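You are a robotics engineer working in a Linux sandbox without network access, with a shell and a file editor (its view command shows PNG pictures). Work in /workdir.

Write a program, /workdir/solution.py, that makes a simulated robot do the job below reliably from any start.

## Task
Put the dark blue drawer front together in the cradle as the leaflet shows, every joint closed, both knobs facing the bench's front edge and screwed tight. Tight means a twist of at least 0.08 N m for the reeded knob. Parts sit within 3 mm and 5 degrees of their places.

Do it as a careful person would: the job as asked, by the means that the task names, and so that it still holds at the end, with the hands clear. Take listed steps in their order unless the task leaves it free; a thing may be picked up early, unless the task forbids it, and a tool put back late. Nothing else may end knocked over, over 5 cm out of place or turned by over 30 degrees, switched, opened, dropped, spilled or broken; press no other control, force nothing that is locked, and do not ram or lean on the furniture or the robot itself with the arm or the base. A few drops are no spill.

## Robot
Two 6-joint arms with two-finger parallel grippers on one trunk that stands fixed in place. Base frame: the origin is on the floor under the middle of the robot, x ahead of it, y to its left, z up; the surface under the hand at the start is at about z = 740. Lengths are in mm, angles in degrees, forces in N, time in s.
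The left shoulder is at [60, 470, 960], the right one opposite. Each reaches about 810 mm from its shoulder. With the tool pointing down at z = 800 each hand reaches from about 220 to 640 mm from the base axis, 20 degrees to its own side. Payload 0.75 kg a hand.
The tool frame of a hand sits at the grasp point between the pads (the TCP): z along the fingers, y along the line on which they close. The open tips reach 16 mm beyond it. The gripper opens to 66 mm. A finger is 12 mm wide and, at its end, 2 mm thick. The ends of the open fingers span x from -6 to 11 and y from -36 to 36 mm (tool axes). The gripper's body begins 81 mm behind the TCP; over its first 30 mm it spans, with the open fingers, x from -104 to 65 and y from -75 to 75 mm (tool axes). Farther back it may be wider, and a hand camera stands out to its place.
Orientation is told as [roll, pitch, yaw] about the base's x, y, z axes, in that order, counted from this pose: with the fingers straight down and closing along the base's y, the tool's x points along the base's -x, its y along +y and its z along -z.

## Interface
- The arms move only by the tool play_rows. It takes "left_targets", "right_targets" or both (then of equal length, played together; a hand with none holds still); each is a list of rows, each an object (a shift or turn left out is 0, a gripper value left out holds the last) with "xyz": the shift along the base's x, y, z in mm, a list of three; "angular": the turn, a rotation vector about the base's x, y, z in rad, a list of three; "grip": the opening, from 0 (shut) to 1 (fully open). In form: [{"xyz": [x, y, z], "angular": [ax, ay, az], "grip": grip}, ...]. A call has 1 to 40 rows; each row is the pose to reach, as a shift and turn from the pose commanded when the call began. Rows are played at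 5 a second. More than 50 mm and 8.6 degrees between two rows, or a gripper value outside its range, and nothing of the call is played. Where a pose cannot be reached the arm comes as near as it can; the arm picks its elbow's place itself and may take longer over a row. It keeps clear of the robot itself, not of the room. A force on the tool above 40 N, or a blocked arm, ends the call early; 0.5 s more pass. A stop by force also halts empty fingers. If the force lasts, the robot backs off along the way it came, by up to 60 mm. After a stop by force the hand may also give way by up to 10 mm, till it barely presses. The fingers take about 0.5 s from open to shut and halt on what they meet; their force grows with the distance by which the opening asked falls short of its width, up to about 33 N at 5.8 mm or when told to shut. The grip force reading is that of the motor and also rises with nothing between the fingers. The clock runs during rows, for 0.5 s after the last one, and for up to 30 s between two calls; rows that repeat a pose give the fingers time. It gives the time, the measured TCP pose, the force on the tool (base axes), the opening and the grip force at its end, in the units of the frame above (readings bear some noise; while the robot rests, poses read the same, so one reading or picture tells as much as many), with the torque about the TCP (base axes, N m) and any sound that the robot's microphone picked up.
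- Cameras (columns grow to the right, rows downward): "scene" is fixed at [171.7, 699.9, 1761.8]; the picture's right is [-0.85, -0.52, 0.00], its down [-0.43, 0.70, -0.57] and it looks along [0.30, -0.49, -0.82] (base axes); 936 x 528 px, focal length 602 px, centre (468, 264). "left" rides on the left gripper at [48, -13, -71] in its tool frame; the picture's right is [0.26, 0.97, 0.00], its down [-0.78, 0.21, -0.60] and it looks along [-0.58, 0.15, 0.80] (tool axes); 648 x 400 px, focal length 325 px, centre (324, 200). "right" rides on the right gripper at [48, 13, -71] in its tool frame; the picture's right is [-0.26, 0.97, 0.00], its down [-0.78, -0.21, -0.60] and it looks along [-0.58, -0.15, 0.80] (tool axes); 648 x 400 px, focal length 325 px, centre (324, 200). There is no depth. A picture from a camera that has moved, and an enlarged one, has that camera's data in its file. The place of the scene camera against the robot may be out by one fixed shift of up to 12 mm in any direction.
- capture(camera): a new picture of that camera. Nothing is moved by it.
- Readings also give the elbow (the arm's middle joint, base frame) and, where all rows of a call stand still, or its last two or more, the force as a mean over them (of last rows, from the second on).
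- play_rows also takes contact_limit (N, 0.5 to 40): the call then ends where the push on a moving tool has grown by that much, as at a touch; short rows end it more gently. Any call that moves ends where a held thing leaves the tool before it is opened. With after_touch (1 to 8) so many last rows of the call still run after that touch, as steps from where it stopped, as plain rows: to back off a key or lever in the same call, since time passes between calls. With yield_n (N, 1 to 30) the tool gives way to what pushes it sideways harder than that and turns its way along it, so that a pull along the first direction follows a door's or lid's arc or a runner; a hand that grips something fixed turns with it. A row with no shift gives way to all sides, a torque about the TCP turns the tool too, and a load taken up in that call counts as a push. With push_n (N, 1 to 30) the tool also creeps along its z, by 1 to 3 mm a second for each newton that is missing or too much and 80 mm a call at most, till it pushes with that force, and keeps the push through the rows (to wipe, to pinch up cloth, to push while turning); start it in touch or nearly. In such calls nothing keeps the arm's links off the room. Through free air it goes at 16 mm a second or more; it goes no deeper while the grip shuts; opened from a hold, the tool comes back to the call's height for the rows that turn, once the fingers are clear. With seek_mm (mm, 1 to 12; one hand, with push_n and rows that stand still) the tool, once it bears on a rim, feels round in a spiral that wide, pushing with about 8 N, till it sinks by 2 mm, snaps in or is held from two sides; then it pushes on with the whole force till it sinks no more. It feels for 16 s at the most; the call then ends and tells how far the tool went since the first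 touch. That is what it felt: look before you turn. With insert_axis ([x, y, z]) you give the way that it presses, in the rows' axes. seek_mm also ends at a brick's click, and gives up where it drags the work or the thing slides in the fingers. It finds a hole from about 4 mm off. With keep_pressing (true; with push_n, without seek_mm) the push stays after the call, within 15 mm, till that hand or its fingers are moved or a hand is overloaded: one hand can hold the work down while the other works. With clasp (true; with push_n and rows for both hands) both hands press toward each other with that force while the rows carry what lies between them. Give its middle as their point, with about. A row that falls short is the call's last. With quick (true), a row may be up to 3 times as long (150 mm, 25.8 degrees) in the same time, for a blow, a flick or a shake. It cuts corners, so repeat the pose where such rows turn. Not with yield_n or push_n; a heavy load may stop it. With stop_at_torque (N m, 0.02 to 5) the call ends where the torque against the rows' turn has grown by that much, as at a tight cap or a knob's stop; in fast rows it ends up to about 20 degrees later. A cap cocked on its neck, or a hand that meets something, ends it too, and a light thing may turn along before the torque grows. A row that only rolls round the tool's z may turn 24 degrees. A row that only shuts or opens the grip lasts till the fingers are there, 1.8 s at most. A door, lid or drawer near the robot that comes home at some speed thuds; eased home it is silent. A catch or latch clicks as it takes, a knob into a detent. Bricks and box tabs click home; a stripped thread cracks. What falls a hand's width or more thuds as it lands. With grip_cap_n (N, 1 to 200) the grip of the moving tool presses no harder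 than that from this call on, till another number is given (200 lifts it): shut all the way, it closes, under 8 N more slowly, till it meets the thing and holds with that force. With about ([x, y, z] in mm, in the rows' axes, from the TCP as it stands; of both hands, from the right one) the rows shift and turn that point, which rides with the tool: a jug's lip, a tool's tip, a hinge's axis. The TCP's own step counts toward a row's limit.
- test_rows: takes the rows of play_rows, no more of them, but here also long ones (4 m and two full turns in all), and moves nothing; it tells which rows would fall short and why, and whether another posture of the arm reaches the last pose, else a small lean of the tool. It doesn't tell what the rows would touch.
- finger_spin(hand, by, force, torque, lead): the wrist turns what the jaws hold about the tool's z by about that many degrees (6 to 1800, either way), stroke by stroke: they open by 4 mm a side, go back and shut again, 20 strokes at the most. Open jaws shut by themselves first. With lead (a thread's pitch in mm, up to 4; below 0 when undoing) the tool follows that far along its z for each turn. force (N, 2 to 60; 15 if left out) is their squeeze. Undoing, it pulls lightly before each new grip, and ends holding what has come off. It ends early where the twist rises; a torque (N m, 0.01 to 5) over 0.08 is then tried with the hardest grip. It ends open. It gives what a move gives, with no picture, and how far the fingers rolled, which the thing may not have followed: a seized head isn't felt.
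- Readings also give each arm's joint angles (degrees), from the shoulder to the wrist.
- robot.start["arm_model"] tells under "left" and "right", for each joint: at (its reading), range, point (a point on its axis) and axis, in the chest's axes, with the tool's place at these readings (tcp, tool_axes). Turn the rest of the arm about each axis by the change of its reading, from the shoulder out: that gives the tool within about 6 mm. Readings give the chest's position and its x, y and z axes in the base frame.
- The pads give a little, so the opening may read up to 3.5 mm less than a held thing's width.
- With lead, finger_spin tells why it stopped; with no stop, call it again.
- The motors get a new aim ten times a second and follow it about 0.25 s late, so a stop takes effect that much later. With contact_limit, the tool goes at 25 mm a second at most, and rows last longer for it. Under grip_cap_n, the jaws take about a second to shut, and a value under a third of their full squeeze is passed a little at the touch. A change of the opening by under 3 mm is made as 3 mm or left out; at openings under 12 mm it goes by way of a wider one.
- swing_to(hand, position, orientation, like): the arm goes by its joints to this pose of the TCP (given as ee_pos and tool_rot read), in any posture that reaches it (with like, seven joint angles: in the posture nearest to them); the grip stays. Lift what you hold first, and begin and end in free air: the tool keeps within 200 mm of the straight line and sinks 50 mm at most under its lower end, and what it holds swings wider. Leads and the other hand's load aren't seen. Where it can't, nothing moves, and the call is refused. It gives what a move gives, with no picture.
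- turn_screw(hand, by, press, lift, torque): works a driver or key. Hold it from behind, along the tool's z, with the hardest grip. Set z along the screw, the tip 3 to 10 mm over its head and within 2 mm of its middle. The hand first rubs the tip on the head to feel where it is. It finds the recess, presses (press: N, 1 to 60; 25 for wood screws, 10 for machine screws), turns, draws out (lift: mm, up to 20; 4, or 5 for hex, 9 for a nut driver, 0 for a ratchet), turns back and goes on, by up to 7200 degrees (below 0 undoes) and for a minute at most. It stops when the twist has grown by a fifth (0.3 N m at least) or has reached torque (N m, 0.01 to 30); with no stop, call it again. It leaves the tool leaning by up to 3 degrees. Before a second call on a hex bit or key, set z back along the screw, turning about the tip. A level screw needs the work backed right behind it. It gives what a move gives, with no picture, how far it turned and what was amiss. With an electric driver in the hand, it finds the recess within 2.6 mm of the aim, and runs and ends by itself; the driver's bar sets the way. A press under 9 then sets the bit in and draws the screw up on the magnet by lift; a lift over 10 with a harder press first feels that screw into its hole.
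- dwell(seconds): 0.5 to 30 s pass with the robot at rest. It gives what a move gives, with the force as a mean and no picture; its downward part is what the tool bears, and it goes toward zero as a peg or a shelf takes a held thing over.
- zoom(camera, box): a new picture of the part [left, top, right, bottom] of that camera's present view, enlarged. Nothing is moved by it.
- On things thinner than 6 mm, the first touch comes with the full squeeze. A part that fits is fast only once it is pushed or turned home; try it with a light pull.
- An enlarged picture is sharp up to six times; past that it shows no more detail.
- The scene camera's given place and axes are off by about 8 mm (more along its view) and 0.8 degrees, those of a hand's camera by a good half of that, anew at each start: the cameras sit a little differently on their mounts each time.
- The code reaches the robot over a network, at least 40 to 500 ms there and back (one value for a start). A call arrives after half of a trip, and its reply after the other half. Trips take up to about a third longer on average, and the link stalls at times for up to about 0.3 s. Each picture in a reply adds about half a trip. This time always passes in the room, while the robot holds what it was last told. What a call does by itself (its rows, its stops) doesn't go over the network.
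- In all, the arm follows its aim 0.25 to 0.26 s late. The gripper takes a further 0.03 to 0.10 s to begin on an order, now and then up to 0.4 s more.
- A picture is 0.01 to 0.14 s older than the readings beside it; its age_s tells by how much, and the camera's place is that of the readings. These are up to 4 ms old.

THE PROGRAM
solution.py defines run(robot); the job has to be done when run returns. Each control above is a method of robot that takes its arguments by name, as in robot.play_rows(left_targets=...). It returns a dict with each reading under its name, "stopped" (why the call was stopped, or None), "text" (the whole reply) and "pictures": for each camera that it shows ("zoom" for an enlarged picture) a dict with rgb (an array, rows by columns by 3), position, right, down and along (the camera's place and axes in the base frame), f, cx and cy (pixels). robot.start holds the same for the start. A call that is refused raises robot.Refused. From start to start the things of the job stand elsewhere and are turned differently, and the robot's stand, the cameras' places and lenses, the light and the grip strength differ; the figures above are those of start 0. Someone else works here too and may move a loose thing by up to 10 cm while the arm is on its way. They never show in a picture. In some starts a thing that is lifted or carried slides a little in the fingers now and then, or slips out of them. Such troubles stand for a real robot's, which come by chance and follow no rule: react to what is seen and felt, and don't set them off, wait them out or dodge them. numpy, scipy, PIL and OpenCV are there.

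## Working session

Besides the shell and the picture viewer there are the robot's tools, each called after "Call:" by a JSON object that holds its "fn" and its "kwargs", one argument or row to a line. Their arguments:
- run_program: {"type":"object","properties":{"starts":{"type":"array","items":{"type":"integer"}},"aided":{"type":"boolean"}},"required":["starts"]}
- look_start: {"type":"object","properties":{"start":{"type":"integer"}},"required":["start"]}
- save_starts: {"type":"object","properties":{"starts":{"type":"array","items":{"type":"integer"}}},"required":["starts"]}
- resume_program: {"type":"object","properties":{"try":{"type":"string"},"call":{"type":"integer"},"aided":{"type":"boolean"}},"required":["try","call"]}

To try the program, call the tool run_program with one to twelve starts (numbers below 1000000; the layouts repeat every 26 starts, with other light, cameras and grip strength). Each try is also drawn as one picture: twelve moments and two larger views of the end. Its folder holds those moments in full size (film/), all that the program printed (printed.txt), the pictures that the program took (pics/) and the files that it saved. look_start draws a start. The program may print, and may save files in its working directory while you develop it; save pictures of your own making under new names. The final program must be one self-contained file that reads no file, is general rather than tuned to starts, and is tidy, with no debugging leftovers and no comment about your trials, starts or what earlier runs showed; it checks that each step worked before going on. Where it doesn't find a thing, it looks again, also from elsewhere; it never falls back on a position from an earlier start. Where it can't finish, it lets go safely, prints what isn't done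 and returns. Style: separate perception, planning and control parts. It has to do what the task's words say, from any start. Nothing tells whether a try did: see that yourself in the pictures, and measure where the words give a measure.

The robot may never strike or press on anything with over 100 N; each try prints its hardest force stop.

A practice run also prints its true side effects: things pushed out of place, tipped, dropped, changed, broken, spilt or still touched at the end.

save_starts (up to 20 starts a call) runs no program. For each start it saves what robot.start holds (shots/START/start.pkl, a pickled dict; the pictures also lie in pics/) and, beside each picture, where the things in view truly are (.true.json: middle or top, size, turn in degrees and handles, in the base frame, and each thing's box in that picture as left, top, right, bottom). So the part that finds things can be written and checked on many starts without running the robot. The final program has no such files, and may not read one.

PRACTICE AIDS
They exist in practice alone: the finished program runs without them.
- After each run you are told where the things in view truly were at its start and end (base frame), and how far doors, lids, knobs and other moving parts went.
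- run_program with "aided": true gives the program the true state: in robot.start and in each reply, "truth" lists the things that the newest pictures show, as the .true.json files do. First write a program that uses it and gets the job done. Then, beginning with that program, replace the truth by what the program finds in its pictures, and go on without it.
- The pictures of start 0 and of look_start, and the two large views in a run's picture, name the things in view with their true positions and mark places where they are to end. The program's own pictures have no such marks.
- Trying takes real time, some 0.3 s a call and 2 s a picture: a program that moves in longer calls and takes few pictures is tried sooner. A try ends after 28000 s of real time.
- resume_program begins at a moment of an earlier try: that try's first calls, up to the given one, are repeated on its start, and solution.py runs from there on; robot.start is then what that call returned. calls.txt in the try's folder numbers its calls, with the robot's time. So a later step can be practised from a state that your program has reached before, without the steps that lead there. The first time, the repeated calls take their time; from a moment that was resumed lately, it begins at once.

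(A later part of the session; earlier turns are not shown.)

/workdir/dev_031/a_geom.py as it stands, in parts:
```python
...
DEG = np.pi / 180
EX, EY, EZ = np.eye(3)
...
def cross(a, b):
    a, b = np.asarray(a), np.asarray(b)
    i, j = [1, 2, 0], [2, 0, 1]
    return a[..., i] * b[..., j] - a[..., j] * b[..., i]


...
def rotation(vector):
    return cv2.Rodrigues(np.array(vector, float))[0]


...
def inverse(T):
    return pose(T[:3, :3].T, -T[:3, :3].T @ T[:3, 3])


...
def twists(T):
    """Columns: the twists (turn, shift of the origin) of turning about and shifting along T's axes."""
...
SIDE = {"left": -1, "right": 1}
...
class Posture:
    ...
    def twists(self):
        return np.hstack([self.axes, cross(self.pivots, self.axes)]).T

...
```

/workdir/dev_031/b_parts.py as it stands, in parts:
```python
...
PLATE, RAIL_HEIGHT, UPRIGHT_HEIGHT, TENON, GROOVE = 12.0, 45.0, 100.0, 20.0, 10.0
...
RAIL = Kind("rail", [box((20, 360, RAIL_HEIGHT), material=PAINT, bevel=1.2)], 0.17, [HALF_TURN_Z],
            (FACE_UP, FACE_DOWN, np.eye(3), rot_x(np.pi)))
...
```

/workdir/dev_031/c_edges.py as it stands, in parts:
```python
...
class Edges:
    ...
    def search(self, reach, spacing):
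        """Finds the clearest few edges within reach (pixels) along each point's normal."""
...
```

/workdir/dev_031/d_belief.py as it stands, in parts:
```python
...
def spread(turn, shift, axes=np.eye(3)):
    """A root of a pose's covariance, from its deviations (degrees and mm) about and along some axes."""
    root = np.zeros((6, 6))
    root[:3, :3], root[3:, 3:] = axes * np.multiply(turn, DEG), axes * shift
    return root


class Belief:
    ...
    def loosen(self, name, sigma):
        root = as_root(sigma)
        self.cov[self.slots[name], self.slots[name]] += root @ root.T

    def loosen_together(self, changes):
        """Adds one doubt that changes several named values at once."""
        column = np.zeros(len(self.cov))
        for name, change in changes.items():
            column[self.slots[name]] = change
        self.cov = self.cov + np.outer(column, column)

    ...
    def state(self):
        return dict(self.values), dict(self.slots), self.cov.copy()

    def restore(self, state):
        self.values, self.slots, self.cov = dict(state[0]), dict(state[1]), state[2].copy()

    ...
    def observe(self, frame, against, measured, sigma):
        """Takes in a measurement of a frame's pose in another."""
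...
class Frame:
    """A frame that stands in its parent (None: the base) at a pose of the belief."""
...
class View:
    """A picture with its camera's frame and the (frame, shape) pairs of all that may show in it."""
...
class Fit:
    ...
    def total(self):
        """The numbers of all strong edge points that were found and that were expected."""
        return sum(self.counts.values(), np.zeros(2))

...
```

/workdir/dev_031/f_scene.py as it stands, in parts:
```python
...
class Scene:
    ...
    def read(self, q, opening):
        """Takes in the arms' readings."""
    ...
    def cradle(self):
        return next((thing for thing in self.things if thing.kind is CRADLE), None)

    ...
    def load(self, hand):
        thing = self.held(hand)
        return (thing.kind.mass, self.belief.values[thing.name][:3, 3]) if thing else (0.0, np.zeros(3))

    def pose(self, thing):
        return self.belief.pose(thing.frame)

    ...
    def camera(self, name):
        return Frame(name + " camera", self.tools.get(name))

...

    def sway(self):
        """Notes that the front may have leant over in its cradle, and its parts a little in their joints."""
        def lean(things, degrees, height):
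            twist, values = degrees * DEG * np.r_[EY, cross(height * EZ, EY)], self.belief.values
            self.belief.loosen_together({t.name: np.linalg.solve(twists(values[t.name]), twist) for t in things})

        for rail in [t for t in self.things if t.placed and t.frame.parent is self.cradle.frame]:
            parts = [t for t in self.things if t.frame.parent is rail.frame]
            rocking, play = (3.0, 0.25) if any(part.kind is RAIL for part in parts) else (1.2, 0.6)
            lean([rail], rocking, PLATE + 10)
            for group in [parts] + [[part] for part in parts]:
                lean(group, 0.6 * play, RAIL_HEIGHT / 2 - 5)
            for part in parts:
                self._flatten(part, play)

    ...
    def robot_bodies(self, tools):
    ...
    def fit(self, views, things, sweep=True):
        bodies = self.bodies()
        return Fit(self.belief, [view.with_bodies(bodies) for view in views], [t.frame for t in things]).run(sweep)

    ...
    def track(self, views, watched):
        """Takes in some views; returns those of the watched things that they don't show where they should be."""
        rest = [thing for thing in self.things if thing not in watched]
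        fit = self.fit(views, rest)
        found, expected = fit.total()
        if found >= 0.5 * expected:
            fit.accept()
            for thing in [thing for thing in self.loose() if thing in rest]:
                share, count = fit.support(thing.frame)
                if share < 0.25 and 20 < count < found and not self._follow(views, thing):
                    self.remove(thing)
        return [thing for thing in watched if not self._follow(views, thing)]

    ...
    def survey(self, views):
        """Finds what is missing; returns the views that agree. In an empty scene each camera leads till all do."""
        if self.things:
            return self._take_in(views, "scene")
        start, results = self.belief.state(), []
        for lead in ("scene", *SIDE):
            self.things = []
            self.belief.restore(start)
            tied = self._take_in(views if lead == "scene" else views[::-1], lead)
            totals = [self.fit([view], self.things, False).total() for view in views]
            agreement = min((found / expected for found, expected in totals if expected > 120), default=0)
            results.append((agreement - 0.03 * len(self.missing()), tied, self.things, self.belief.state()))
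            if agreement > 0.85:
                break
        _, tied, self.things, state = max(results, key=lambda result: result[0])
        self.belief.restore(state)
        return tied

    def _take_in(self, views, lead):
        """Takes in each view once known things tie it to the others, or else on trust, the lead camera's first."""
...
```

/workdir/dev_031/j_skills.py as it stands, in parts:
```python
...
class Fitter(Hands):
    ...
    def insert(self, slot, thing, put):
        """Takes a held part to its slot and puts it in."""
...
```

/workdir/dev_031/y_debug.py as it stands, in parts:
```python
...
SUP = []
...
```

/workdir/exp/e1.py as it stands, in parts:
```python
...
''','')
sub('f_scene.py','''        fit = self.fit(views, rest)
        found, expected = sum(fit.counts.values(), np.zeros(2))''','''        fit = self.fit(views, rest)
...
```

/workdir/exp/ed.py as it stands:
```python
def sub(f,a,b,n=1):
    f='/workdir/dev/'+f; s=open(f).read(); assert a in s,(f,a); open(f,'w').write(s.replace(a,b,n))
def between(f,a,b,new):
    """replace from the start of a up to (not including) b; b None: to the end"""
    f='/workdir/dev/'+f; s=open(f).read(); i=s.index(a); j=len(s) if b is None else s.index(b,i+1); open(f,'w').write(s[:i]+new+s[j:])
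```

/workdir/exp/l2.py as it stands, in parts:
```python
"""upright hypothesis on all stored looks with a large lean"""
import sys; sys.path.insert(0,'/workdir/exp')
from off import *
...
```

```bash
cd /workdir && python3 - <<'EOF'
import sys; sys.path.insert(0,'/workdir/exp')
from ed import *
between('f_scene.py','''    def sway(self):''','''    # Views''','''    def frame_parts(self):
        """The rail that sits in the cradle, followed by the parts that sit on it."""
        rails = [t for t in self.things if t.placed and t.frame.parent is self.cradle.frame]
        return rails + [t for t in self.things if any(t.frame.parent is rail.frame for rail in rails)]

    def sway(self):
        """Notes that the front may have leant over in its cradle, and its parts a little in their joints.

        Till the top rail is on, it tends to stand up again by itself.
        """
        def lean(things, degrees, height):
            twist, values = degrees * DEG * np.r_[EY, cross(height * EZ, EY)], self.belief.values
            self.belief.loosen_together({t.name: np.linalg.solve(twists(values[t.name]), twist) for t in things})

        if not self.frame_parts():
            return
        rail, *parts = self.frame_parts()
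        rocking, play = (3.0, 0.25) if any(part.kind is RAIL for part in parts) else (1.2, 0.6)
        lean([rail], rocking, PLATE + 10)
        if rocking < 3:
            self.belief.observe(rail.frame, self.cradle.frame, self._flat(rail), spread((200, 1.3, 200), 200))
        for group in [parts] + [[part] for part in parts]:
            lean(group, 0.6 * play, RAIL_HEIGHT / 2 - 5)
        for part in parts:
            self.belief.loosen(part.name, play * spread((0, 0.3, 0.5), (0.6, 0, 0)))
            self.belief.observe(part.frame, rail.frame, self._flat(part),
                                play * spread((200, 1.5, 1.5), (2.5, 200, 200)))

    def _flat(self, part):
        """The pose of a part of the front on its base, if it lay exactly in the plane of that base."""
        T = self.belief.values[part.name]
        return pose(rotation(cross(T[:3, 0] * T[0, 0], EX)) @ T[:3, :3], T[:3, 3] * (0, 1, 1))

    def _doubt_lean(self, views):
        """Takes a front that seems to lean to stand upright after all, if some views bear that out better."""
        parts, leaning = self.frame_parts(), self.belief.state()
        if parts and abs(self.belief.values[parts[0].name][0, 2]) > 2.5 * DEG:
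            found = self.fit(views, self.things).total()[0]
            self.belief.values.update({part.name: self._flat(part) for part in parts})
            if self.fit(views, self.things).total()[0] <= 1.03 * found:
                self.belief.restore(leaning)

''')
sub('f_scene.py','''        rest = [thing for thing in self.things if thing not in watched]
''','''        self._doubt_lean(views)
        rest = [thing for thing in self.things if thing not in watched]
''')
sub('f_scene.py','''        if self.things:
            return self._take_in(views, "scene")
''','''        if self.things:
            self._doubt_lean(views)
            return self._take_in(views, "scene")
''')
EOF
cat > exp/l3.py <<'EOF'
"""sequential replay of looks: run dir, first, last"""
import sys; sys.path.insert(0,'/workdir/exp')
from off import *
def lean(S):
    r=[t for t in S.things if t.placed and S.cradle and t.frame.parent is S.cradle.frame]
    return np.degrees(np.arcsin(S.belief.values[r[0].name][0,2])) if r else 0
for spec in sys.argv[1:]:
    d,a,b=spec.split(':'); S=None; out=[]; tot=np.zeros(2)
    for f in sorted(glob.glob(f'/workdir/runs/{d}/look*.pkl')):
        n=int(f[-8:-4])
        if not int(a)<=n<=int(b): continue
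        K,V,W=load(f)
        if S is None: S=K; names=[t.name for t in W]
        else:
            if not all(t.holder for t in W): break
            S.read({h:K.tools[h].q for h in SIDE},K.opening); S.sway()
        V=[View(v.picture,Frame(v.camera.name,S.tools.get(v.camera.name.split()[0])),S.robot_bodies(S.tools)) for v in V]
        W=[t for t in S.things if t.name in names]
        SUP.clear(); S.track(V,W); c=S.fit(V,S.things,False).total(); tot+=c
        rel=inverse(S.pose([t for t in S.things if t.placed and t.kind is RAIL][0]))@S.pose(W[0])
        out.append('%.1f(%.1f)'%(lean(S),np.degrees(np.arcsin(rel[0,2]))))
    print(spec,' '.join(out),tot,'%.3f'%(tot[0]/tot[1]),flush=True)
EOF
grep -n -E "INSERT|SETBACK|RESEAT" runs/030_start124/log.txt runs/029_start98/log.txt runs/029_start90/log.txt runs/030_start104/log.txt | cut -c1-150 | grep -E "stile|SETB|muntin"
```

```text
runs/030_start124/log.txt:50:[90 168] INSERT left stile left cost 0.2 q [  56.   28.  112. -107.   57.  141.]
runs/030_start124/log.txt:105:[179 288] SETBACK Setback('there is no way for the right arm') ['fill', 'deliver', 'pass_on', 'travel']
runs/030_start124/log.txt:113:[194 314] INSERT right stile right cost 0.0 q [ 27.  34.  67.  22.  75. 112.]
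runs/030_start124/log.txt:155:[249 377] SETBACK Setback("the right stile isn't home") ['deliver', 'insert', 'fit', 'check_home']
runs/030_start124/log.txt:159:[265 410] RESEAT right stile
runs/030_start124/log.txt:171:[285 439] SETBACK Setback("the right stile isn't home") ['reseat', 'fit', 'check_home']
runs/030_start124/log.txt:173:[286 442] RESEAT right stile
runs/030_start124/log.txt:191:[316 492] INSERT muntin left cost 0.3 q [ 61.  48.  61. -62.  56.  92.]
runs/030_start124/log.txt:238:[376 582] SETBACK Setback("the muntin isn't home") ['fill', 'deliver', 'insert', 'fit', 'check_home']
runs/030_start124/log.txt:240:[377 584] RESEAT muntin
runs/029_start98/log.txt:35:[58 86] SETBACK Lost("the knob isn't where it should be") ['fill', 'clear_away', 'pick', 'close_on', 'find', 'expect']
runs/029_start98/log.txt:45:[85 130] INSERT left stile left cost 0.0 q [ 55.  25. 111. -95.  49. 130.]
runs/029_start98/log.txt:239:[420 347] SETBACK Lost("the upright isn't where it should be") ['fill', 'deliver', 'insert', 'fit', 'draw_back', 'glide',
runs/029_start98/log.txt:244:[455 457] SETBACK Setback('not found: upright') ['take_stock', 'survey']
runs/029_start98/log.txt:249:[490 589] SETBACK Setback('not found: upright') ['take_stock', 'survey']
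runs/029_start98/log.txt:254:[525 720] SETBACK Setback('not found: upright') ['take_stock', 'survey']
runs/029_start98/log.txt:259:[560 848] SETBACK Setback('not found: upright') ['take_stock', 'survey']
runs/029_start98/log.txt:267:[583 940] SETBACK Lost("the upright isn't where it should be") ['fill', 'clear_away', 'pick', 'close_on', 'find', 'expect
runs/029_start90/log.txt:51:[90 124] INSERT left stile left cost 0.2 q [  56.   29.  112. -107.   57.  141.]
runs/029_start90/log.txt:86:[144 192] INSERT right stile right cost 0.0 q [ 36.  33.  65.  -0.  81. 125.]
runs/029_start90/log.txt:115:[182 241] INSERT muntin left cost 0.4 q [ 67.  47.  73. -90.  62. 118.]
runs/029_start90/log.txt:547:[791 1066] SETBACK Setback("the right arm can't reach") ['tighten', 'release', 'open_and_leave', 'glide', 'line']
runs/030_start104/log.txt:13:[27 62] SETBACK Lost("the panel isn't where it should be") ['fill', 'clear_away', 'move_aside', 'lay_down', 'travel', 'fo
runs/030_start104/log.txt:56:[105 169] INSERT left stile left cost 0.2 q [  45.   15.  129. -114.   43.  -36.]
runs/030_start104/log.txt:94:[163 256] INSERT right stile right cost 0.0 q [ 39.  35.  64.  15.  68. 125.]
runs/030_start104/log.txt:123:[205 320] INSERT muntin left cost 0.1 q [  62.   36.  101. -103.   61.  137.]
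runs/030_start104/log.txt:204:[324 491] SETBACK Setback('there is no way for the left arm') ['fill', 'deliver', 'pass_on', 'travel']
runs/030_start104/log.txt:208:[327 496] SETBACK Setback('there is no way for the left arm') ['deliver', 'pass_on', 'travel']
runs/030_start104/log.txt:264:[415 625] SETBACK Setback('there is no way for the left arm') ['fill', 'deliver', 'pass_on', 'travel']
runs/030_start104/log.txt:420:[640 1010] SETBACK Lost("the knob isn't where it should be") ['fill', 'deliver', 'insert', 'travel', 'follow']
```

```bash
cd /workdir && SP="032_start179:96:150 029_start98:89:193 029_start98:268:419 030_start124:96:160 029_start90:96:114 030_start104:110:130 030_start106:130:145"; (DEV=dev_031 python3 exp/l3.py $SP > /tmp/o1.txt 2>&1 & python3 exp/l3.py $SP > /tmp/o2.txt 2>&1; wait); echo OLD; cat /tmp/o1.txt; echo NEW; cat /tmp/o2.txt
```

```text
OLD
032_start179:96:150 1.7(-1.4) 2.4(-0.7) 4.3(-1.2) 7.1(-7.2) 7.5(-7.7) 7.4(-7.7) 7.8(-8.0) 7.8(-8.4) 9.2(-9.2) 8.9(-10.0) 8.8(-10.8) [2142. 2592.] 0.826
029_start98:89:193 -2.6(0.5) -2.4(-0.3) -2.9(0.5) -4.0(0.7) -5.8(1.1) -6.3(-0.4) -6.9(-0.8) -7.1(-0.9) -7.4(-1.4) -7.2(-0.3) -8.1(-1.0) -7.7(-2.0) -7.3(-2.2) -7.2(-2.3) -7.4(-1.2) -7.5(-1.6) -6.7(-1.8) -6.8(-1.8) -5.8(-2.4) -4.7(-2.4) -3.2(-2.8) -3.0(-0.3) -2.1(-1.7) [5928. 6958.] 0.852
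029_start98:268:419 7.0(-0.9) 6.0(2.1) 4.6(2.3) 4.3(1.3) 8.0(-2.6) 8.5(1.1) 9.6(0.3) 10.2(-0.8) 10.1(0.3) 10.2(0.9) 10.1(1.1) 10.3(0.6) 10.1(1.4) 9.5(2.6) 8.8(1.7) 9.3(0.4) 9.5(0.9) 9.6(1.8) 10.2(1.1) 10.7(2.0) 10.8(1.6) 9.8(4.4) 9.5(3.2) 10.0(1.8) 9.8(2.4) 9.6(1.9) 10.0(2.1) 9.9(-0.0) [5529. 6291.] 0.879
030_start124:96:160 1.0(-0.0) 1.0(0.3) 1.0(0.5) 1.2(-0.3) 0.0(0.3) 1.2(-1.1) 1.2(-1.3) 1.3(-1.4) 1.8(-1.9) 1.1(-0.9) 1.1(-0.8) 0.9(-1.4) 0.9(-1.9) [1972. 2333.] 0.845
029_start90:96:114 -1.6(1.9) -1.3(-0.3) -1.5(-0.4) -2.8(1.0) -3.3(0.0) -3.9(-0.0) [1175. 1217.] 0.965
030_start104:110:130 -2.4(1.1) -2.6(-0.1) -2.5(-0.0) -2.6(2.7) -4.3(4.6) -3.6(3.3) [2320. 2426.] 0.956
030_start106:130:145 -1.6(0.6) -2.0(0.1) -2.1(1.5) -3.2(2.4) -2.7(1.9) [1445. 1529.] 0.945
NEW
032_start179:96:150 1.7(-1.4) 2.1(-0.4) -1.7(4.9) 1.1(-1.1) 1.6(-1.8) 1.5(-1.8) 2.1(-2.3) 2.0(-2.7) 0.2(-0.3) 0.1(-1.2) 0.0(-2.1) [2256. 2645.] 0.853
029_start98:89:193 -2.6(0.5) -2.2(-0.5) -2.6(0.2) -3.6(0.3) -5.2(0.7) -5.5(-1.1) -6.0(-1.6) -6.0(-1.8) -6.1(-2.6) -5.8(-1.5) -6.6(-2.4) -6.1(-3.3) -5.6(-3.7) -5.4(-3.8) -5.5(-2.9) -5.5(-3.0) -4.6(-3.3) -4.6(-3.6) -3.8(-4.0) -0.8(-6.0) 0.9(-6.8) 2.0(-5.2) 2.7(-6.4) [6048. 7020.] 0.862
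029_start98:268:419 7.0(-0.9) 3.0(5.1) 2.4(4.5) 2.2(3.4) 2.2(3.2) 2.4(7.2) 2.5(7.4) 2.1(7.2) 2.0(8.4) 2.2(8.9) 1.8(9.4) 2.0(9.0) 1.9(9.7) 1.5(10.7) 0.2(10.4) 0.5(9.3) 0.7(9.7) 0.9(10.6) 1.3(10.0) 1.7(11.1) 1.6(10.8) 0.9(13.3) 0.6(12.1) 1.6(10.3) 1.4(10.9) 1.3(10.3) 1.6(10.6) 1.3(8.6) [6035. 6744.] 0.895
030_start124:96:160 1.0(-0.0) 0.5(0.7) 1.1(0.4) 1.2(-0.3) -0.3(0.5) 1.0(-1.0) 1.2(-1.5) 1.3(-1.4) 1.8(-1.9) 1.0(-0.9) 0.6(-0.3) 0.9(-1.4) 0.9(-1.9) [1981. 2332.] 0.849
029_start90:96:114 -1.6(1.9) -1.2(-0.4) -1.3(-0.6) -2.4(0.6) -2.8(-0.5) -3.1(-0.8) [1173. 1215.] 0.965
030_start104:110:130 -2.4(1.1) -2.5(-0.2) -2.4(-0.1) -2.4(2.5) -4.1(4.4) -3.3(3.0) [2324. 2426.] 0.958
030_start106:130:145 -1.6(0.6) -1.8(-0.0) -1.8(1.2) -2.7(1.9) -2.0(1.3) [1438. 1521.] 0.945
```

```bash
cd /workdir && cat dev/b_parts.py dev/c_edges.py && sed -n '/^class Slot/,/^def assembly/p' dev/g_plan.py
```

```text
# ======================================================================================
# Models: what things look like
# ======================================================================================

PAINT, WOOD, PLY, BENCH, BRASS, STEEL, ROBOT, GREEN, UNKNOWN = range(9)


def contrast_table():
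    """Weights of the relative change in brightness, warmth and green on passing from one material to another."""
    table = np.zeros((9, 9, 3))
    pairs = {(PAINT, BENCH): (0.37, 0.58, 0.1), (PAINT, PLY): (0.38, 0.71, 0.14), (PAINT, WOOD): (0.2, 1.0, 0.22),
             (PAINT, BRASS): (0.06, 0.72, 0.64), (PAINT, STEEL): (0.36, 1.23, 0.35), (PAINT, GREEN): (0.33, 0.46, 0.81),
             (PAINT, ROBOT): (0.16, 2.07, 0.37), (PAINT, UNKNOWN): (0.27, 0.84, 0.42),
             (WOOD, BENCH): (-0.08, -1.82, -1.1), (WOOD, PLY): (0.13, -2.09, 0.36), (PLY, BENCH): (-0.67, -3.47, -2.05),
             (BRASS, BENCH): (-0.04, -0.97, 0), (BRASS, PLY): (0, -1.0, 0), (STEEL, PLY): (0.4, 1.0, 0),
             (ROBOT, BENCH): (0.5, 0, 0), (ROBOT, PLY): (0.5, 0.1, 0), (ROBOT, WOOD): (0.41, 1.23, 0.27),
             (ROBOT, BRASS): (-0.04, 1.59, -1.22), (ROBOT, UNKNOWN): (0.5, 0, 0)}
    for (a, b), weights in pairs.items():
        table[a, b], table[b, a] = weights, -np.array(weights)
    return table


CONTRAST = contrast_table()


# ======================================================================================
# Models: the parts. Their axes are those of the finished front: x to its back, y to the left, z up.
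# ======================================================================================

BENCH_Z, BENCH_FRONT = 740.0, 270.0
PLATE, RAIL_HEIGHT, UPRIGHT_HEIGHT, TENON, GROOVE = 12.0, 45.0, 100.0, 20.0, 10.0
STILE_Y, PANEL_Y, STUD, THREAD, PITCH, KNOB_WIDTH = 157.5, 78.75, 12.0, 5.0, 0.8, 30.0
HALF_TURN_X, HALF_TURN_Y, HALF_TURN_Z = (pose(np.diag(2 * axis - 1)) for axis in np.eye(3))
FACE_UP, FACE_DOWN, TOPPLED = rot_y(np.pi / 2), rot_y(-np.pi / 2), rot_y(13 * DEG)


class Kind:
    """A kind of thing: its shape, its mass in kg, the turns that leave it the same and the attitudes it can rest in."""

    def __init__(self, name, solids, mass=0.0, symmetries=(), rests=(FACE_UP,)):
        self.name, self.shape, self.mass, self.rests = name, Shape(solids), mass, rests
        self.symmetries = [np.eye(4), *symmetries]
        self.blocks = [(s.centre, np.ptp(s.points, axis=0) / 2) for s in solids]
        self.probes = np.vstack([surface_points(*block) for block in self.blocks])


def surface_points(centre, half, spacing=24):
    """Points all over a box."""
    ticks = [np.linspace(-h, h, int(2 * h / spacing) + 2) for h in half]
    grid = np.array(list(itertools.product(*ticks)))
    return centre + grid[(np.abs(grid) >= half - 1e-9).any(1)]


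def upright(name, low, high, symmetries):
    """A stile or muntin whose tenons reach from y = low to high. A stile's groove is on its +y side."""
    tenons = [box((7.8, high - low, TENON + 4), (0, (low + high) / 2, s * 58), WOOD, 1.2) for s in (-1, 1)]
    body = box((20, 45, UPRIGHT_HEIGHT), material=PAINT, bevel=1.2)
    return Kind(name, [body] + tenons, 0.055, symmetries, (FACE_UP, FACE_DOWN))


def cradle_solids():
    solids = [box((80, 410, PLATE), (0, 0, PLATE / 2), PLY, 1.8)]
    for s in (-1, 1):
        solids.append(box((60.5, 19.6, 26), (0, s * 190.4, 21), WOOD, 1.8))
        solids += [box((20, 70, 26), (t * 20.5, s * 125, 21), WOOD, 1.8) for t in (-1, 1)]
    return solids


RAIL = Kind("rail", [box((20, 360, RAIL_HEIGHT), material=PAINT, bevel=1.2)], 0.17, [HALF_TURN_Z],
            (FACE_UP, FACE_DOWN, np.eye(3), rot_x(np.pi)))
STILE = upright("stile", -15.5, 12.5, [HALF_TURN_Y])
MUNTIN = upright("muntin", -12.5, 12.5, [HALF_TURN_X, HALF_TURN_Y, HALF_TURN_Z])
PANEL = Kind("panel", [box((8, 130, 118), material=PAINT, bevel=1.1), turned([(2.5, 4), (2.5, 4 + STUD)], STEEL, 12)],
             0.075, [HALF_TURN_X])
KNOB = Kind("knob", [turned([(6.5, 14.5), (13.5, 16), (15.3, 19), (15.3, 24.8), (12.2, 28.9)], BRASS, rims=(3, 4)),
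                     turned([(11, 0), (11, 3), (6.5, 5)], BRASS), turned([(6.5, 5), (6.5, 14.5)], BRASS)],
            0.04, [pose(rot_x(turn * DEG)) for turn in range(30, 360, 30)], (FACE_UP, FACE_UP, TOPPLED, FACE_DOWN))
CRADLE = Kind("cradle", cradle_solids())
SHEET, SHEET_LEAN = np.array([420.0, 297.0]), rot_y(28 * DEG)
LEAFLET = Kind("leaflet", [box((190, *(SHEET + (30, 30))), (79, 0, SHEET[1] / 2))])
BENCH_TOP = Shape([box((700, 1900, 30), (BENCH_FRONT + 365, 0, BENCH_Z - 15), BENCH),
                   box((15, 1900, 30), (BENCH_FRONT + 7.5, 0, BENCH_Z - 15), GREEN)], 0)


# ======================================================================================
# Models: the robot's body
# ======================================================================================


def finger_shape(side):
    """A finger in tool axes, shut. Only its blade is exact."""
    def section(back, thickness):
        return [(x, side * y, 16 - back) for x in (-1.5 - 0.35 * back, 8.5 + 0.211 * back)
                for y in (0.095 * back, thickness)]

    blade = section(0, 1.26) + section(44.1, 19.43) + section(64, 25.36)
    bulge = [(16.8 + 10.65 * np.cos(a), side * y, -50.1 + 10.65 * np.sin(a))
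             for a in np.arange(-90, 60, 20) * DEG for y in (6.3 - np.sin(a), 25.1)]
    bulge += [(x, side * y, -35.7) for x in (0, 19) for y in (4.9, 22.1)] + [(0, side * 25.1, -60.8)]
    return Shape([Solid(blade, ROBOT), Solid(bulge, ROBOT), box((40, 35, 28), (0, side * 24.5, -67), ROBOT)], 1)


def finger_probes(side):
    """Points on the outline of a finger."""
    return np.array([(x, side * y, 16 - back) for back in (0, 8, 18, 30, 44, 58, 70)
                     for x in (-1.5 - 0.37 * back, 3.5, 8.5 + (0.22 if back < 50 else 0.3) * back)
                     for y in (0.095 * back, min(2 + 0.41 * back, 30))])


def hand_spheres(hand):
    """Rows of centre (tool axes) and radius that cover a hand behind its fingers."""
    y = 13 * SIDE[hand]
    return np.array([(0, k * 27, -88, 24) for k in range(-2, 3)]
                    + [(0, 0, z, 42) for z in (-125, -155, -185)]
                    + [(-84, 0, -110, 29), (-52, 0, -120, 24), (54, y, -79, 15), (34, y, -88, 11)], float)


FINGERS = {side: finger_shape(side) for side in (-1, 1)}
FINGER_PROBES = {side: finger_probes(side) for side in (-1, 1)}
HAND_SPHERES = {hand: hand_spheres(hand) for hand in SIDE}
HAND_BODY = Shape([box((46, 156, 30), (0, 0, -93), ROBOT), box((76, 96, 140), (0, 0, -165), ROBOT),
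                   box((84, 52, 62), (-72, 0, -113), ROBOT), box((46, 50, 18), (44, 0, -89), ROBOT)], 0)
FOREARM_BODY = Shape([box((90, 104, 400), (0, 0, 130), ROBOT)], 0)
UPPER_ARM_BODY = Shape([box((110, 100, 400), (-30, 0, 140), ROBOT)], 0)
PLATFORM = (np.array([-80, 0, 415.0]), np.array([255, 700, 415.0]))
ROBOT_BASE = Shape([box(2 * PLATFORM[1], PLATFORM[0], ROBOT)]
                   + [box((170, 170, 180), shoulder(hand) - 50 * EZ, ROBOT) for hand in SIDE], 0)

# ======================================================================================
# Perception: pictures, and the edges that a model should show in them
# ======================================================================================


class Picture:
    """A picture as brightness, warmth (red less blue) and green, in units of the bench's brightness."""

    def __init__(self, raw, balance=None):
        rgb = raw["rgb"].astype(np.float32)
        sparse = rgb[::4, ::4].reshape(-1, 3)
        level = sparse.mean(1)
        if balance is None:
            light = sparse[(level >= np.percentile(level, 75)) & (sparse.max(1) < 252)]
            balance = np.median(light / light.mean(1, keepdims=True), axis=0) if len(light) else np.ones(3)
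        self.balance = balance
        mix = np.array([[1 / 3, 1 / 3, 1 / 3], [1, 0, -1], [-0.5, 1, -0.5]]) / balance
        mix /= max(np.percentile(level, 90), 110)
        self.channels = cv2.GaussianBlur(cv2.transform(rgb, mix.astype(np.float32)), (0, 0), 0.7)
        self.f, self.centre = raw["f"], np.array([raw["cx"], raw["cy"]]) - 0.5
        self.size = np.array(rgb.shape[1::-1])

    def pixels(self, camera, points):
        """Where points appear for a camera pose, and their depths."""
        local = (np.asarray(points) - camera[:3, 3]) @ camera[:3, :3]
        return self.f * local[..., :2] / np.maximum(local[..., 2:], 1e-3) + self.centre, local[..., 2]

    def rays(self, camera, pixels):
        """The lines of sight through pixels, scaled to a depth of 1."""
        flat = (pixels - self.centre) / self.f
        return np.concatenate([flat, np.ones_like(flat[..., :1])], axis=-1) @ camera[:3, :3].T

    def shows(self, pixels, margin=0):
        return np.all((pixels >= margin) & (pixels <= self.size - 1 - margin), axis=-1)

    def read(self, pixels):
        return cv2.remap(self.channels, pixels.astype(np.float32), None, cv2.INTER_LINEAR,
                         borderMode=cv2.BORDER_REPLICATE)


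def first_hits(eye, rays, placed):
    """For rays from the eye: the depth, body number, solid number and material of what each meets first."""
    depth = np.full(len(rays), np.inf)
    body, part, material = np.full((3, len(rays)), -1)
    directions = unit(rays)
    for b, (T, shape) in enumerate(placed):
        origin = (eye - T[:3, 3]) @ T[:3, :3]
        local = None
        for k, solid in enumerate(shape.solids):
            to_centre = T[:3, :3] @ (solid.centre - origin)
            beyond = to_centre @ to_centre - solid.radius ** 2
            near = np.flatnonzero(directions @ to_centre > (np.sqrt(beyond) if beyond > 0 else -np.inf))
            if not len(near):
                continue
            if local is None:
                local = rays @ T[:3, :3]
            slope = solid.planes[:, :3] @ local[near].T
            slope[slope == 0] = 1e-12
            t = -(solid.planes[:, :3] @ origin + solid.planes[:, 3])[:, None] / slope
            enter = np.where(slope < 0, t, -np.inf).max(0)
            hit = (enter < np.where(slope > 0, t, np.inf).min(0)) & (enter > 0) & (enter < depth[near])
            near = near[hit]
            depth[near], body[near], part[near], material[near] = enter[hit], b, k, solid.material
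    return depth, body, part, material


class Edges:
    """Points on the visible edges of some bodies in one picture, and what the picture shows across them."""

    CANDIDATES = 3

    def __init__(self, picture, camera, placed, wanted, spacing):
        self.picture = picture
        rows = np.vstack([np.zeros((0, 12))] + [self._sample(camera, *placed[b], b, spacing) for b in wanted])
        self.local, points, tangents = rows[:, 0:3], rows[:, 3:6], rows[:, 6:9]
        self.body, solid, crease = rows[:, 9].astype(int), rows[:, 10].astype(int), rows[:, 11] > 0
        self.pixels, self.depth = picture.pixels(camera, points)
        along = unit(picture.pixels(camera, points + 0.1 * tangents)[0] - self.pixels)
        self.normal = np.c_[along[:, 1], -along[:, 0]]
        keep = self._classify(camera, placed, points, solid, crease)
        for name in ("local", "body", "pixels", "depth", "normal", "weights", "blur", "firm", "sure"):
            setattr(self, name, getattr(self, name)[keep])

    def _sample(self, camera, T, shape, number, spacing):
        """Rows of local point, point, tangent, body, solid and crease flag, evenly spaced in the picture."""
        picture = self.picture
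        relative = inverse(camera) @ T
        sight = unit(inverse(relative)[:3, 3] - (shape.starts + shape.ends) / 2)
        a, b = (sight * shape.normal_a).sum(1), (sight * shape.normal_b).sum(1)
        shown = np.where((a > b)[:, None], shape.normal_a, shape.normal_b)
        grazing = (np.maximum(a, b) < 0.17) & (np.maximum(a, b) > 0.03)
        mirroring = (np.abs(shown).max(1) > 0.999) & grazing & shape.glossy
        chosen = np.flatnonzero(np.where(shape.is_crease, np.minimum(a, b) > 0.08, (a * b < 0) & ~mirroring))
        flip = np.sign((cross(shape.normal_a + shape.normal_b, shape.ends - shape.starts) * -sight).sum(1))[chosen]
        start, end = shape.starts[chosen], shape.ends[chosen]
        p, q = apply(relative, start), apply(relative, end)
        low, high = -picture.centre / picture.f, (picture.size - 1 - picture.centre) / picture.f
        walls = np.array([[1, 0, -low[0]], [0, 1, -low[1]], [-1, 0, high[0]], [0, -1, high[1]]])
        dp, dq = p @ walls.T, q @ walls.T
        crossing = dp / np.where(dp == dq, 1e-12, dp - dq)
        t0, t1 = np.where(dp < 0, crossing, 0).max(1), np.where(dq < 0, crossing, 1).min(1)
        inside = (t0 < t1) & ~((dp < 0) & (dq < 0)).any(1)
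        p, q = p + t0[:, None] * (q - p), p + t1[:, None] * (q - p)
        zp, zq = np.maximum(p[:, 2], 1e-3), np.maximum(q[:, 2], 1e-3)
        length = picture.f * np.linalg.norm(p[:, :2] / zp[:, None] - q[:, :2] / zq[:, None], axis=1)
        count = np.where(inside, length / spacing + (chosen * 0.618) % 1, 0).astype(int)
        edge = np.repeat(np.arange(len(count)), count)
        s = (np.arange(len(edge)) - np.repeat(np.cumsum(count) - count, count) + 0.5) / count[edge]
        s = s * zp[edge] / (s * zp[edge] + (1 - s) * zq[edge])
        span = (end - start)[edge]
        local = start[edge] + (t0[edge] + s * (t1 - t0)[edge])[:, None] * span
        tangents = unit(span) @ T[:3, :3].T * np.where(flip[edge] < 0, -1, 1)[:, None]
        return np.c_[local, apply(T, local), tangents, np.full(len(edge), number),
                     shape.owner[chosen][edge], shape.is_crease[chosen][edge]]

    def _classify(self, camera, placed, points, solid, crease):
        """Finds what lies on both sides of each point, and from that the change of colour to expect."""
        n = len(points)
        side = np.vstack([self.pixels - 1.5 * self.normal, self.pixels + 3.0 * self.normal])
        depth, body, part, material = first_hits(camera[:3, 3], self.picture.rays(camera, side), placed)
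        own = (body == np.tile(self.body, 2)) & (part == np.tile(solid, 2))
        inner, outer, behind = material[:n], material[n:], depth[n:] - self.depth
        slack = 2 + 8 * self.depth / self.picture.f
        keep = own[:n] & self.picture.shows(self.pixels, 3) & np.where(crease, own[n:], behind > -slack)
        keep &= crease | (inner != outer) | (behind > 5)
        self.weights = CONTRAST[inner, outer]
        self.firm = self.weights.any(1) | (crease & (inner == BRASS))
        keep &= self.firm | np.isin(inner, (PAINT, WOOD))
        self.blur = np.where(self.firm, np.where(inner == BRASS, 0.15, 0.08), np.where(crease, 0.5, 0.3))
        self.blur[(behind < slack) & ~crease] = 0.4
        dim = (outer == ROBOT) | ((outer == WOOD) & (behind < 45)) | ((inner == ROBOT) & (outer == PAINT))
        self.sure = self.firm & ~dim
        return keep

    def strength(self, change, level):
        """How well changes of colour about some levels (a row of each for each point) agree with those expected."""
        light = level[..., :1] + 0.08
        change = change / light
        change[..., 1:] -= change[..., :1] * level[..., 1:] / light
        expected = np.einsum("nkc,nc->nk", change, self.weights)
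        return np.where(self.weights.any(1)[:, None], expected, np.hypot(0.6 * change[..., 0], change[..., 1]))

    def agreement(self, shifts, width):
        """How well all points together lie on edges of some width, for each column of their shifts."""
        places, half = self.pixels[:, None] + shifts, self.normal[:, None] * width
        outer, inner = self.picture.read(places + half), self.picture.read(places - half)
        strength = self.strength(outer - inner, (outer + inner) / 2)
        return np.clip(strength, 0, np.where(self.firm, 0.3, 0.1)[:, None]).sum(0)

    def search(self, reach, spacing):
        """Finds the clearest few edges within reach (pixels) along each point's normal."""
        steps = np.arange(-reach - 4, reach + 5)
        line = self.pixels[:, None] + steps[:, None] * self.normal[:, None]
        along = (self.normal[:, ::-1] * (1, -1))[:, None] * min(spacing / 4, 2.0)
        profile = sum(self.picture.read(line + k * along) for k in (-1, 0, 1)) / 3
        response = self.strength(profile[:, 4:-2] - profile[:, 2:-4], (profile[:, 6:] + profile[:, :-6]) / 2)
        before, here, after = response[:, :-2], response[:, 1:-1], response[:, 2:]
        peak = (here >= before) & (here > after) & (here > 0.04) & self.picture.shows(line[:, 4:-4], 1)
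        score = np.where(peak, here, 0)
        best = np.argsort(-score, axis=1)[:, :self.CANDIDATES]
        fraction = 0.5 * (after - before) / np.maximum(2 * here - before - after, 1e-6)
        self.offsets = np.take_along_axis(steps[4:-4] + np.clip(fraction, -0.5, 0.5), best, 1)
        score = np.take_along_axis(score, best, 1)
        self.scores = np.minimum(score / 0.14, 1) * score / np.maximum(score[:, :1], 1e-6)

    def linearise(self, camera, poses):
        """Each point's shift in the picture since it was sampled, and the twist rates of both its coordinates."""
        points = np.zeros_like(self.local)
        for b in np.unique(self.body):
            points[self.body == b] = apply(poses[b], self.local[self.body == b])
        pixels, depth = self.picture.pixels(camera, points)
        flat = (pixels - self.picture.centre) / self.picture.f
        rate = (camera[:3, :2].T - flat[:, :, None] * camera[:3, 2]) * (self.picture.f / depth)[:, None, None]
        return pixels - self.pixels, np.concatenate([cross(points[:, None], rate), rate], axis=-1)

    def misfit(self, shift, tolerance):
        """The way from each point to its likeliest edge, in pixels, and how far that edge is trusted."""
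        ways = self.offsets - (shift * self.normal).sum(1)[:, None]
        trust = self.scores / (1 + (ways / tolerance[:, None]) ** 2) ** 2
        best = trust.argmax(1)[:, None]
        return np.take_along_axis(ways, best, 1)[:, 0], np.take_along_axis(trust, best, 1)[:, 0]

class Slot:
    """A place of the finished front: a pose on another slot's part, reached by going along `way`.

    On its way the part goes into something at each of its entries: a distance from home, with the direction
    in which the fit is close there. The parts in the slots `guides` lead it, a push takes it as far as `stop`,
    and a knob is then started on its thread by way of `rolls`.
    """

    def __init__(self, title, kind, base, offset, entries, guides=(), way=-EZ, stop=0.0):
        self.title, self.kind, self.base, self.offset, self.way = title, kind, base, offset, way
        self.entries, self.depth, self.guides, self.stop = entries, max(entries, default=0), guides, stop
        self.thing, self.fast, self.rolls = None, False, [roll * DEG for roll in (30, 60, 90) if kind is KNOB]
        self.family = "upright" if kind in (STILE, MUNTIN) else kind.name

    def nominal(self, cradle):
        """The part's pose in the finished front, for a cradle at this pose."""
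        return self.base.nominal(cradle) @ self.offset if self.base else cradle

    def leading_points(self):
        """The points of the part that enter first."""
        ahead = self.kind.probes @ (self.way @ self.offset[:3, :3])
        return self.kind.probes[ahead > ahead.max() - 1]

    def raised(self, lift):
        """The part's pose on its base when it is still so far from home."""
        return shifted(self.offset, -lift * self.way)

    def staging(self):
        """The part's pose on its base at the end of its way through free air."""
        return shifted(self.raised(self.depth + 12), (25 + 25 * self.way[0]) * EZ)

    def socket(self, poses):
        """The pose that the base would have if the guides, whose poses are given by thing, stood on it exactly."""
        if not self.guides:
            return poses(self.base.thing)
        points = np.array([(0, y, z) for z in (-60, 60) for y in (-12, 12)])
        return best_fit(np.vstack([apply(slot.offset, points) for slot in self.guides]),
                        np.vstack([apply(poses(slot.thing), points) for slot in self.guides]),
                        np.tile([0.1, 0.1, 1, 1], len(self.guides)))

    def grooved(self, lift):
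        """Whether the slot's tenons are well in their groove so far from home; the work then leans with the hand."""
        return TENON in self.entries and lift < TENON - 5

    def upright_socket(self, poses, cradle):
        """The socket as it would be if the work stood upright."""
        upright = self.base.nominal(cradle)
        T = inverse(upright) @ self.socket(poses)
        return upright @ pose(rot_x(rotation_vector(T[:3, :3])[0]), T[:3, 3] * (0, 1, 1))

    def nudges(self, entry):
        """The shifts with which to try an entry, one after the other."""
        close = self.entries[entry]
        return [a * close + b * cross(self.way, close)
                for a, b in ((0, 0), (0, 0), (0, 0), (1.6, 0), (-1.6, 0), (0, 1.6), (0, -1.6), (3, 0), (-3, 0))]


def assembly():
```

```bash
cd /workdir && python3 - <<'EOF'
import glob,re,numpy as np,collections
R=collections.defaultdict(list)
for f in sorted(glob.glob('runs/0[23][0289]_start*/log.txt')):
    if f[5:8] not in ('028','029','030','032'): continue
    cur=None;k=0
    for l in open(f):
        m=re.search(r'INSERT (.*?) (left|right) cost',l)
        if m: k+=1; cur=(k,m[1]); first=True; steps=0; leans=[]; R[m[1].split()[-1] if 'rail' not in m[1] else m[1]].append(rec:=dict(f=f[5:17],k=k,first=None,steps=0,last=None))
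        if cur is None: continue
        if 'STEP' in l: rec['steps']+=1
        m=re.search(r'lift .* lean ([-0-9.]+) F ?(.*)',l)
        if m:
            if rec['first'] is None: rec['first']=float(m[1])
            if not m[2].strip() and rec['last'] is None: rec['last']=float(m[1])
        if 'checkpoint' in l: cur=None
for k,v in R.items():
    a=np.array([r['first'] for r in v if r['first'] is not None]); b=np.array([r['last'] for r in v if r['last'] is not None])
    print(k,len(v),'first: mean %.2f sd %.2f'%(a.mean(),a.std()),np.sort(np.abs(a))[-8:],' after release: sd %.2f'%b.std(),np.sort(np.abs(b))[-8:],'steps',np.bincount([r['steps'] for r in v]))
print([(r['f'],r['k'],r['first'],r['steps']) for r in R['stile']+R['muntin'] if r['steps']>3 or abs(r['first'] or 0)>1.6])
EOF
```

```text
bottom rail 48 first: mean 0.00 sd 0.00 [0. 0. 0. 0. 0. 0. 0. 0.]  after release: sd 0.00 [0. 0. 0. 0. 0. 0. 0. 0.] steps [ 0 43  4  1]
stile 96 first: mean -0.72 sd 1.55 [2.5 2.5 2.5 2.6 2.6 3.  3.7 6.1]  after release: sd 1.80 [2.9 3.  3.4 3.4 5.  5.  5.1 6.9] steps [ 0  2 87  1  4  0  0  0  0  1  1]
muntin 46 first: mean -0.62 sd 1.53 [1.9 2.  2.2 2.2 2.4 2.4 2.5 6.9]  after release: sd 1.46 [2.  2.1 2.1 3.1 3.8 4.9 6.1 6.3] steps [ 0  0 44  0  2]
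panel 96 first: mean -0.19 sd 0.45 [1.  1.  1.1 1.2 1.2 1.4 1.8 2.1]  after release: sd 0.36 [0.8 0.8 0.8 0.9 1.  1.3 1.4 1.5] steps [ 2  0 87  4  3]
top rail 46 first: mean -0.23 sd 0.44 [0.5 0.5 0.5 0.5 1.1 1.3 1.6 1.6]  after release: sd 0.36 [0.4 0.5 0.5 0.6 0.7 0.8 1.1 1.5] steps [ 0  0 35  8  2  0  0  0  0  1]
knob 91 first: mean -0.06 sd 0.37 [0.6 0.6 0.7 0.7 0.8 0.8 1.2 1.3]  after release: sd nan [] steps [ 1 71  9  5  4  0  0  0  1]
[('028_start52/', 2, 1.7, 2), ('028_start52/', 3, -1.7, 2), ('028_start53/', 2, 1.7, 2), ('028_start53/', 3, -1.4, 4), ('028_start54/', 2, -2.3, 2), ('028_start55/', 2, -2.4, 2), ('028_start55/', 3, -2.1, 2), ('028_start56/', 2, 1.9, 2), ('028_start57/', 2, -2.0, 2), ('028_start62/', 3, -1.8, 2), ('028_start65/', 2, -2.5, 2), ('028_start75/', 2, -3.0, 2), ('028_start76/', 2, -2.4, 2), ('028_start76/', 3, -1.7, 2), ('029_start100', 2, -2.2, 2), ('029_start79/', 2, -2.0, 2), ('029_start85/', 2, 3.7, 2), ('029_start87/', 2, -1.0, 4), ('029_start94/', 2, -2.2, 2), ('029_start98/', 2, -2.6, 10), ('030_start104', 2, -2.4, 2), ('030_start112', 3, -1.9, 2), ('030_start114', 2, -1.9, 2), ('030_start121', 2, -2.2, 2), ('030_start121', 3, -1.8, 2), ('030_start123', 2, -2.2, 2), ('030_start123', 3, -2.1, 2), ('030_start124', 3, 6.1, 2), ('030_start125', 2, -2.3, 9), ('030_start125', 3, -2.5, 4), ('030_start125', 4, -2.3, 2), ('032_start156', 2, -1.7, 2), ('032_start158', 2, 1.4, 4), ('032_start161', 3, -1.8, 2), ('032_start162', 3, 2.3, 3), ('032_start164', 2, 2.1, 2), ('032_start171', 3, -2.5, 2), ('032_start173', 2, -1.8, 2), ('032_start176', 2, -2.6, 2), ('032_start176', 3, -1.8, 2), ('032_start179', 2, 1.7, 2), ('028_start55/', 4, -2.4, 2), ('028_start58/', 4, -1.4, 4), ('028_start75/', 4, -2.5, 2), ('028_start76/', 4, -1.7, 2), ('029_start79/',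 4, -1.7, 2), ('029_start85/', 4, 1.7, 2), ('030_start104', 4, -2.2, 2), ('030_start121', 4, -2.0, 2), ('030_start123', 4, -1.9, 2), ('030_start124', 4, 6.9, 4), ('030_start125', 5, -2.4, 2), ('032_start156', 4, -2.2, 2), ('032_start171', 4, -1.7, 2), ('032_start176', 4, -1.7, 2)]
numpy/_core/_methods.py:222: RuntimeWarning: Degrees of freedom <= 0 for slice
  ret = _var(a, axis=axis, dtype=dtype, out=out, ddof=ddof,
numpy/_core/_methods.py:180: RuntimeWarning: invalid value encountered in divide
  arrmean = um.true_divide(arrmean, div, out=arrmean,
numpy/_core/_methods.py:214: RuntimeWarning: invalid value encountered in scalar divide
  ret = ret.dtype.type(ret / rcount)
```

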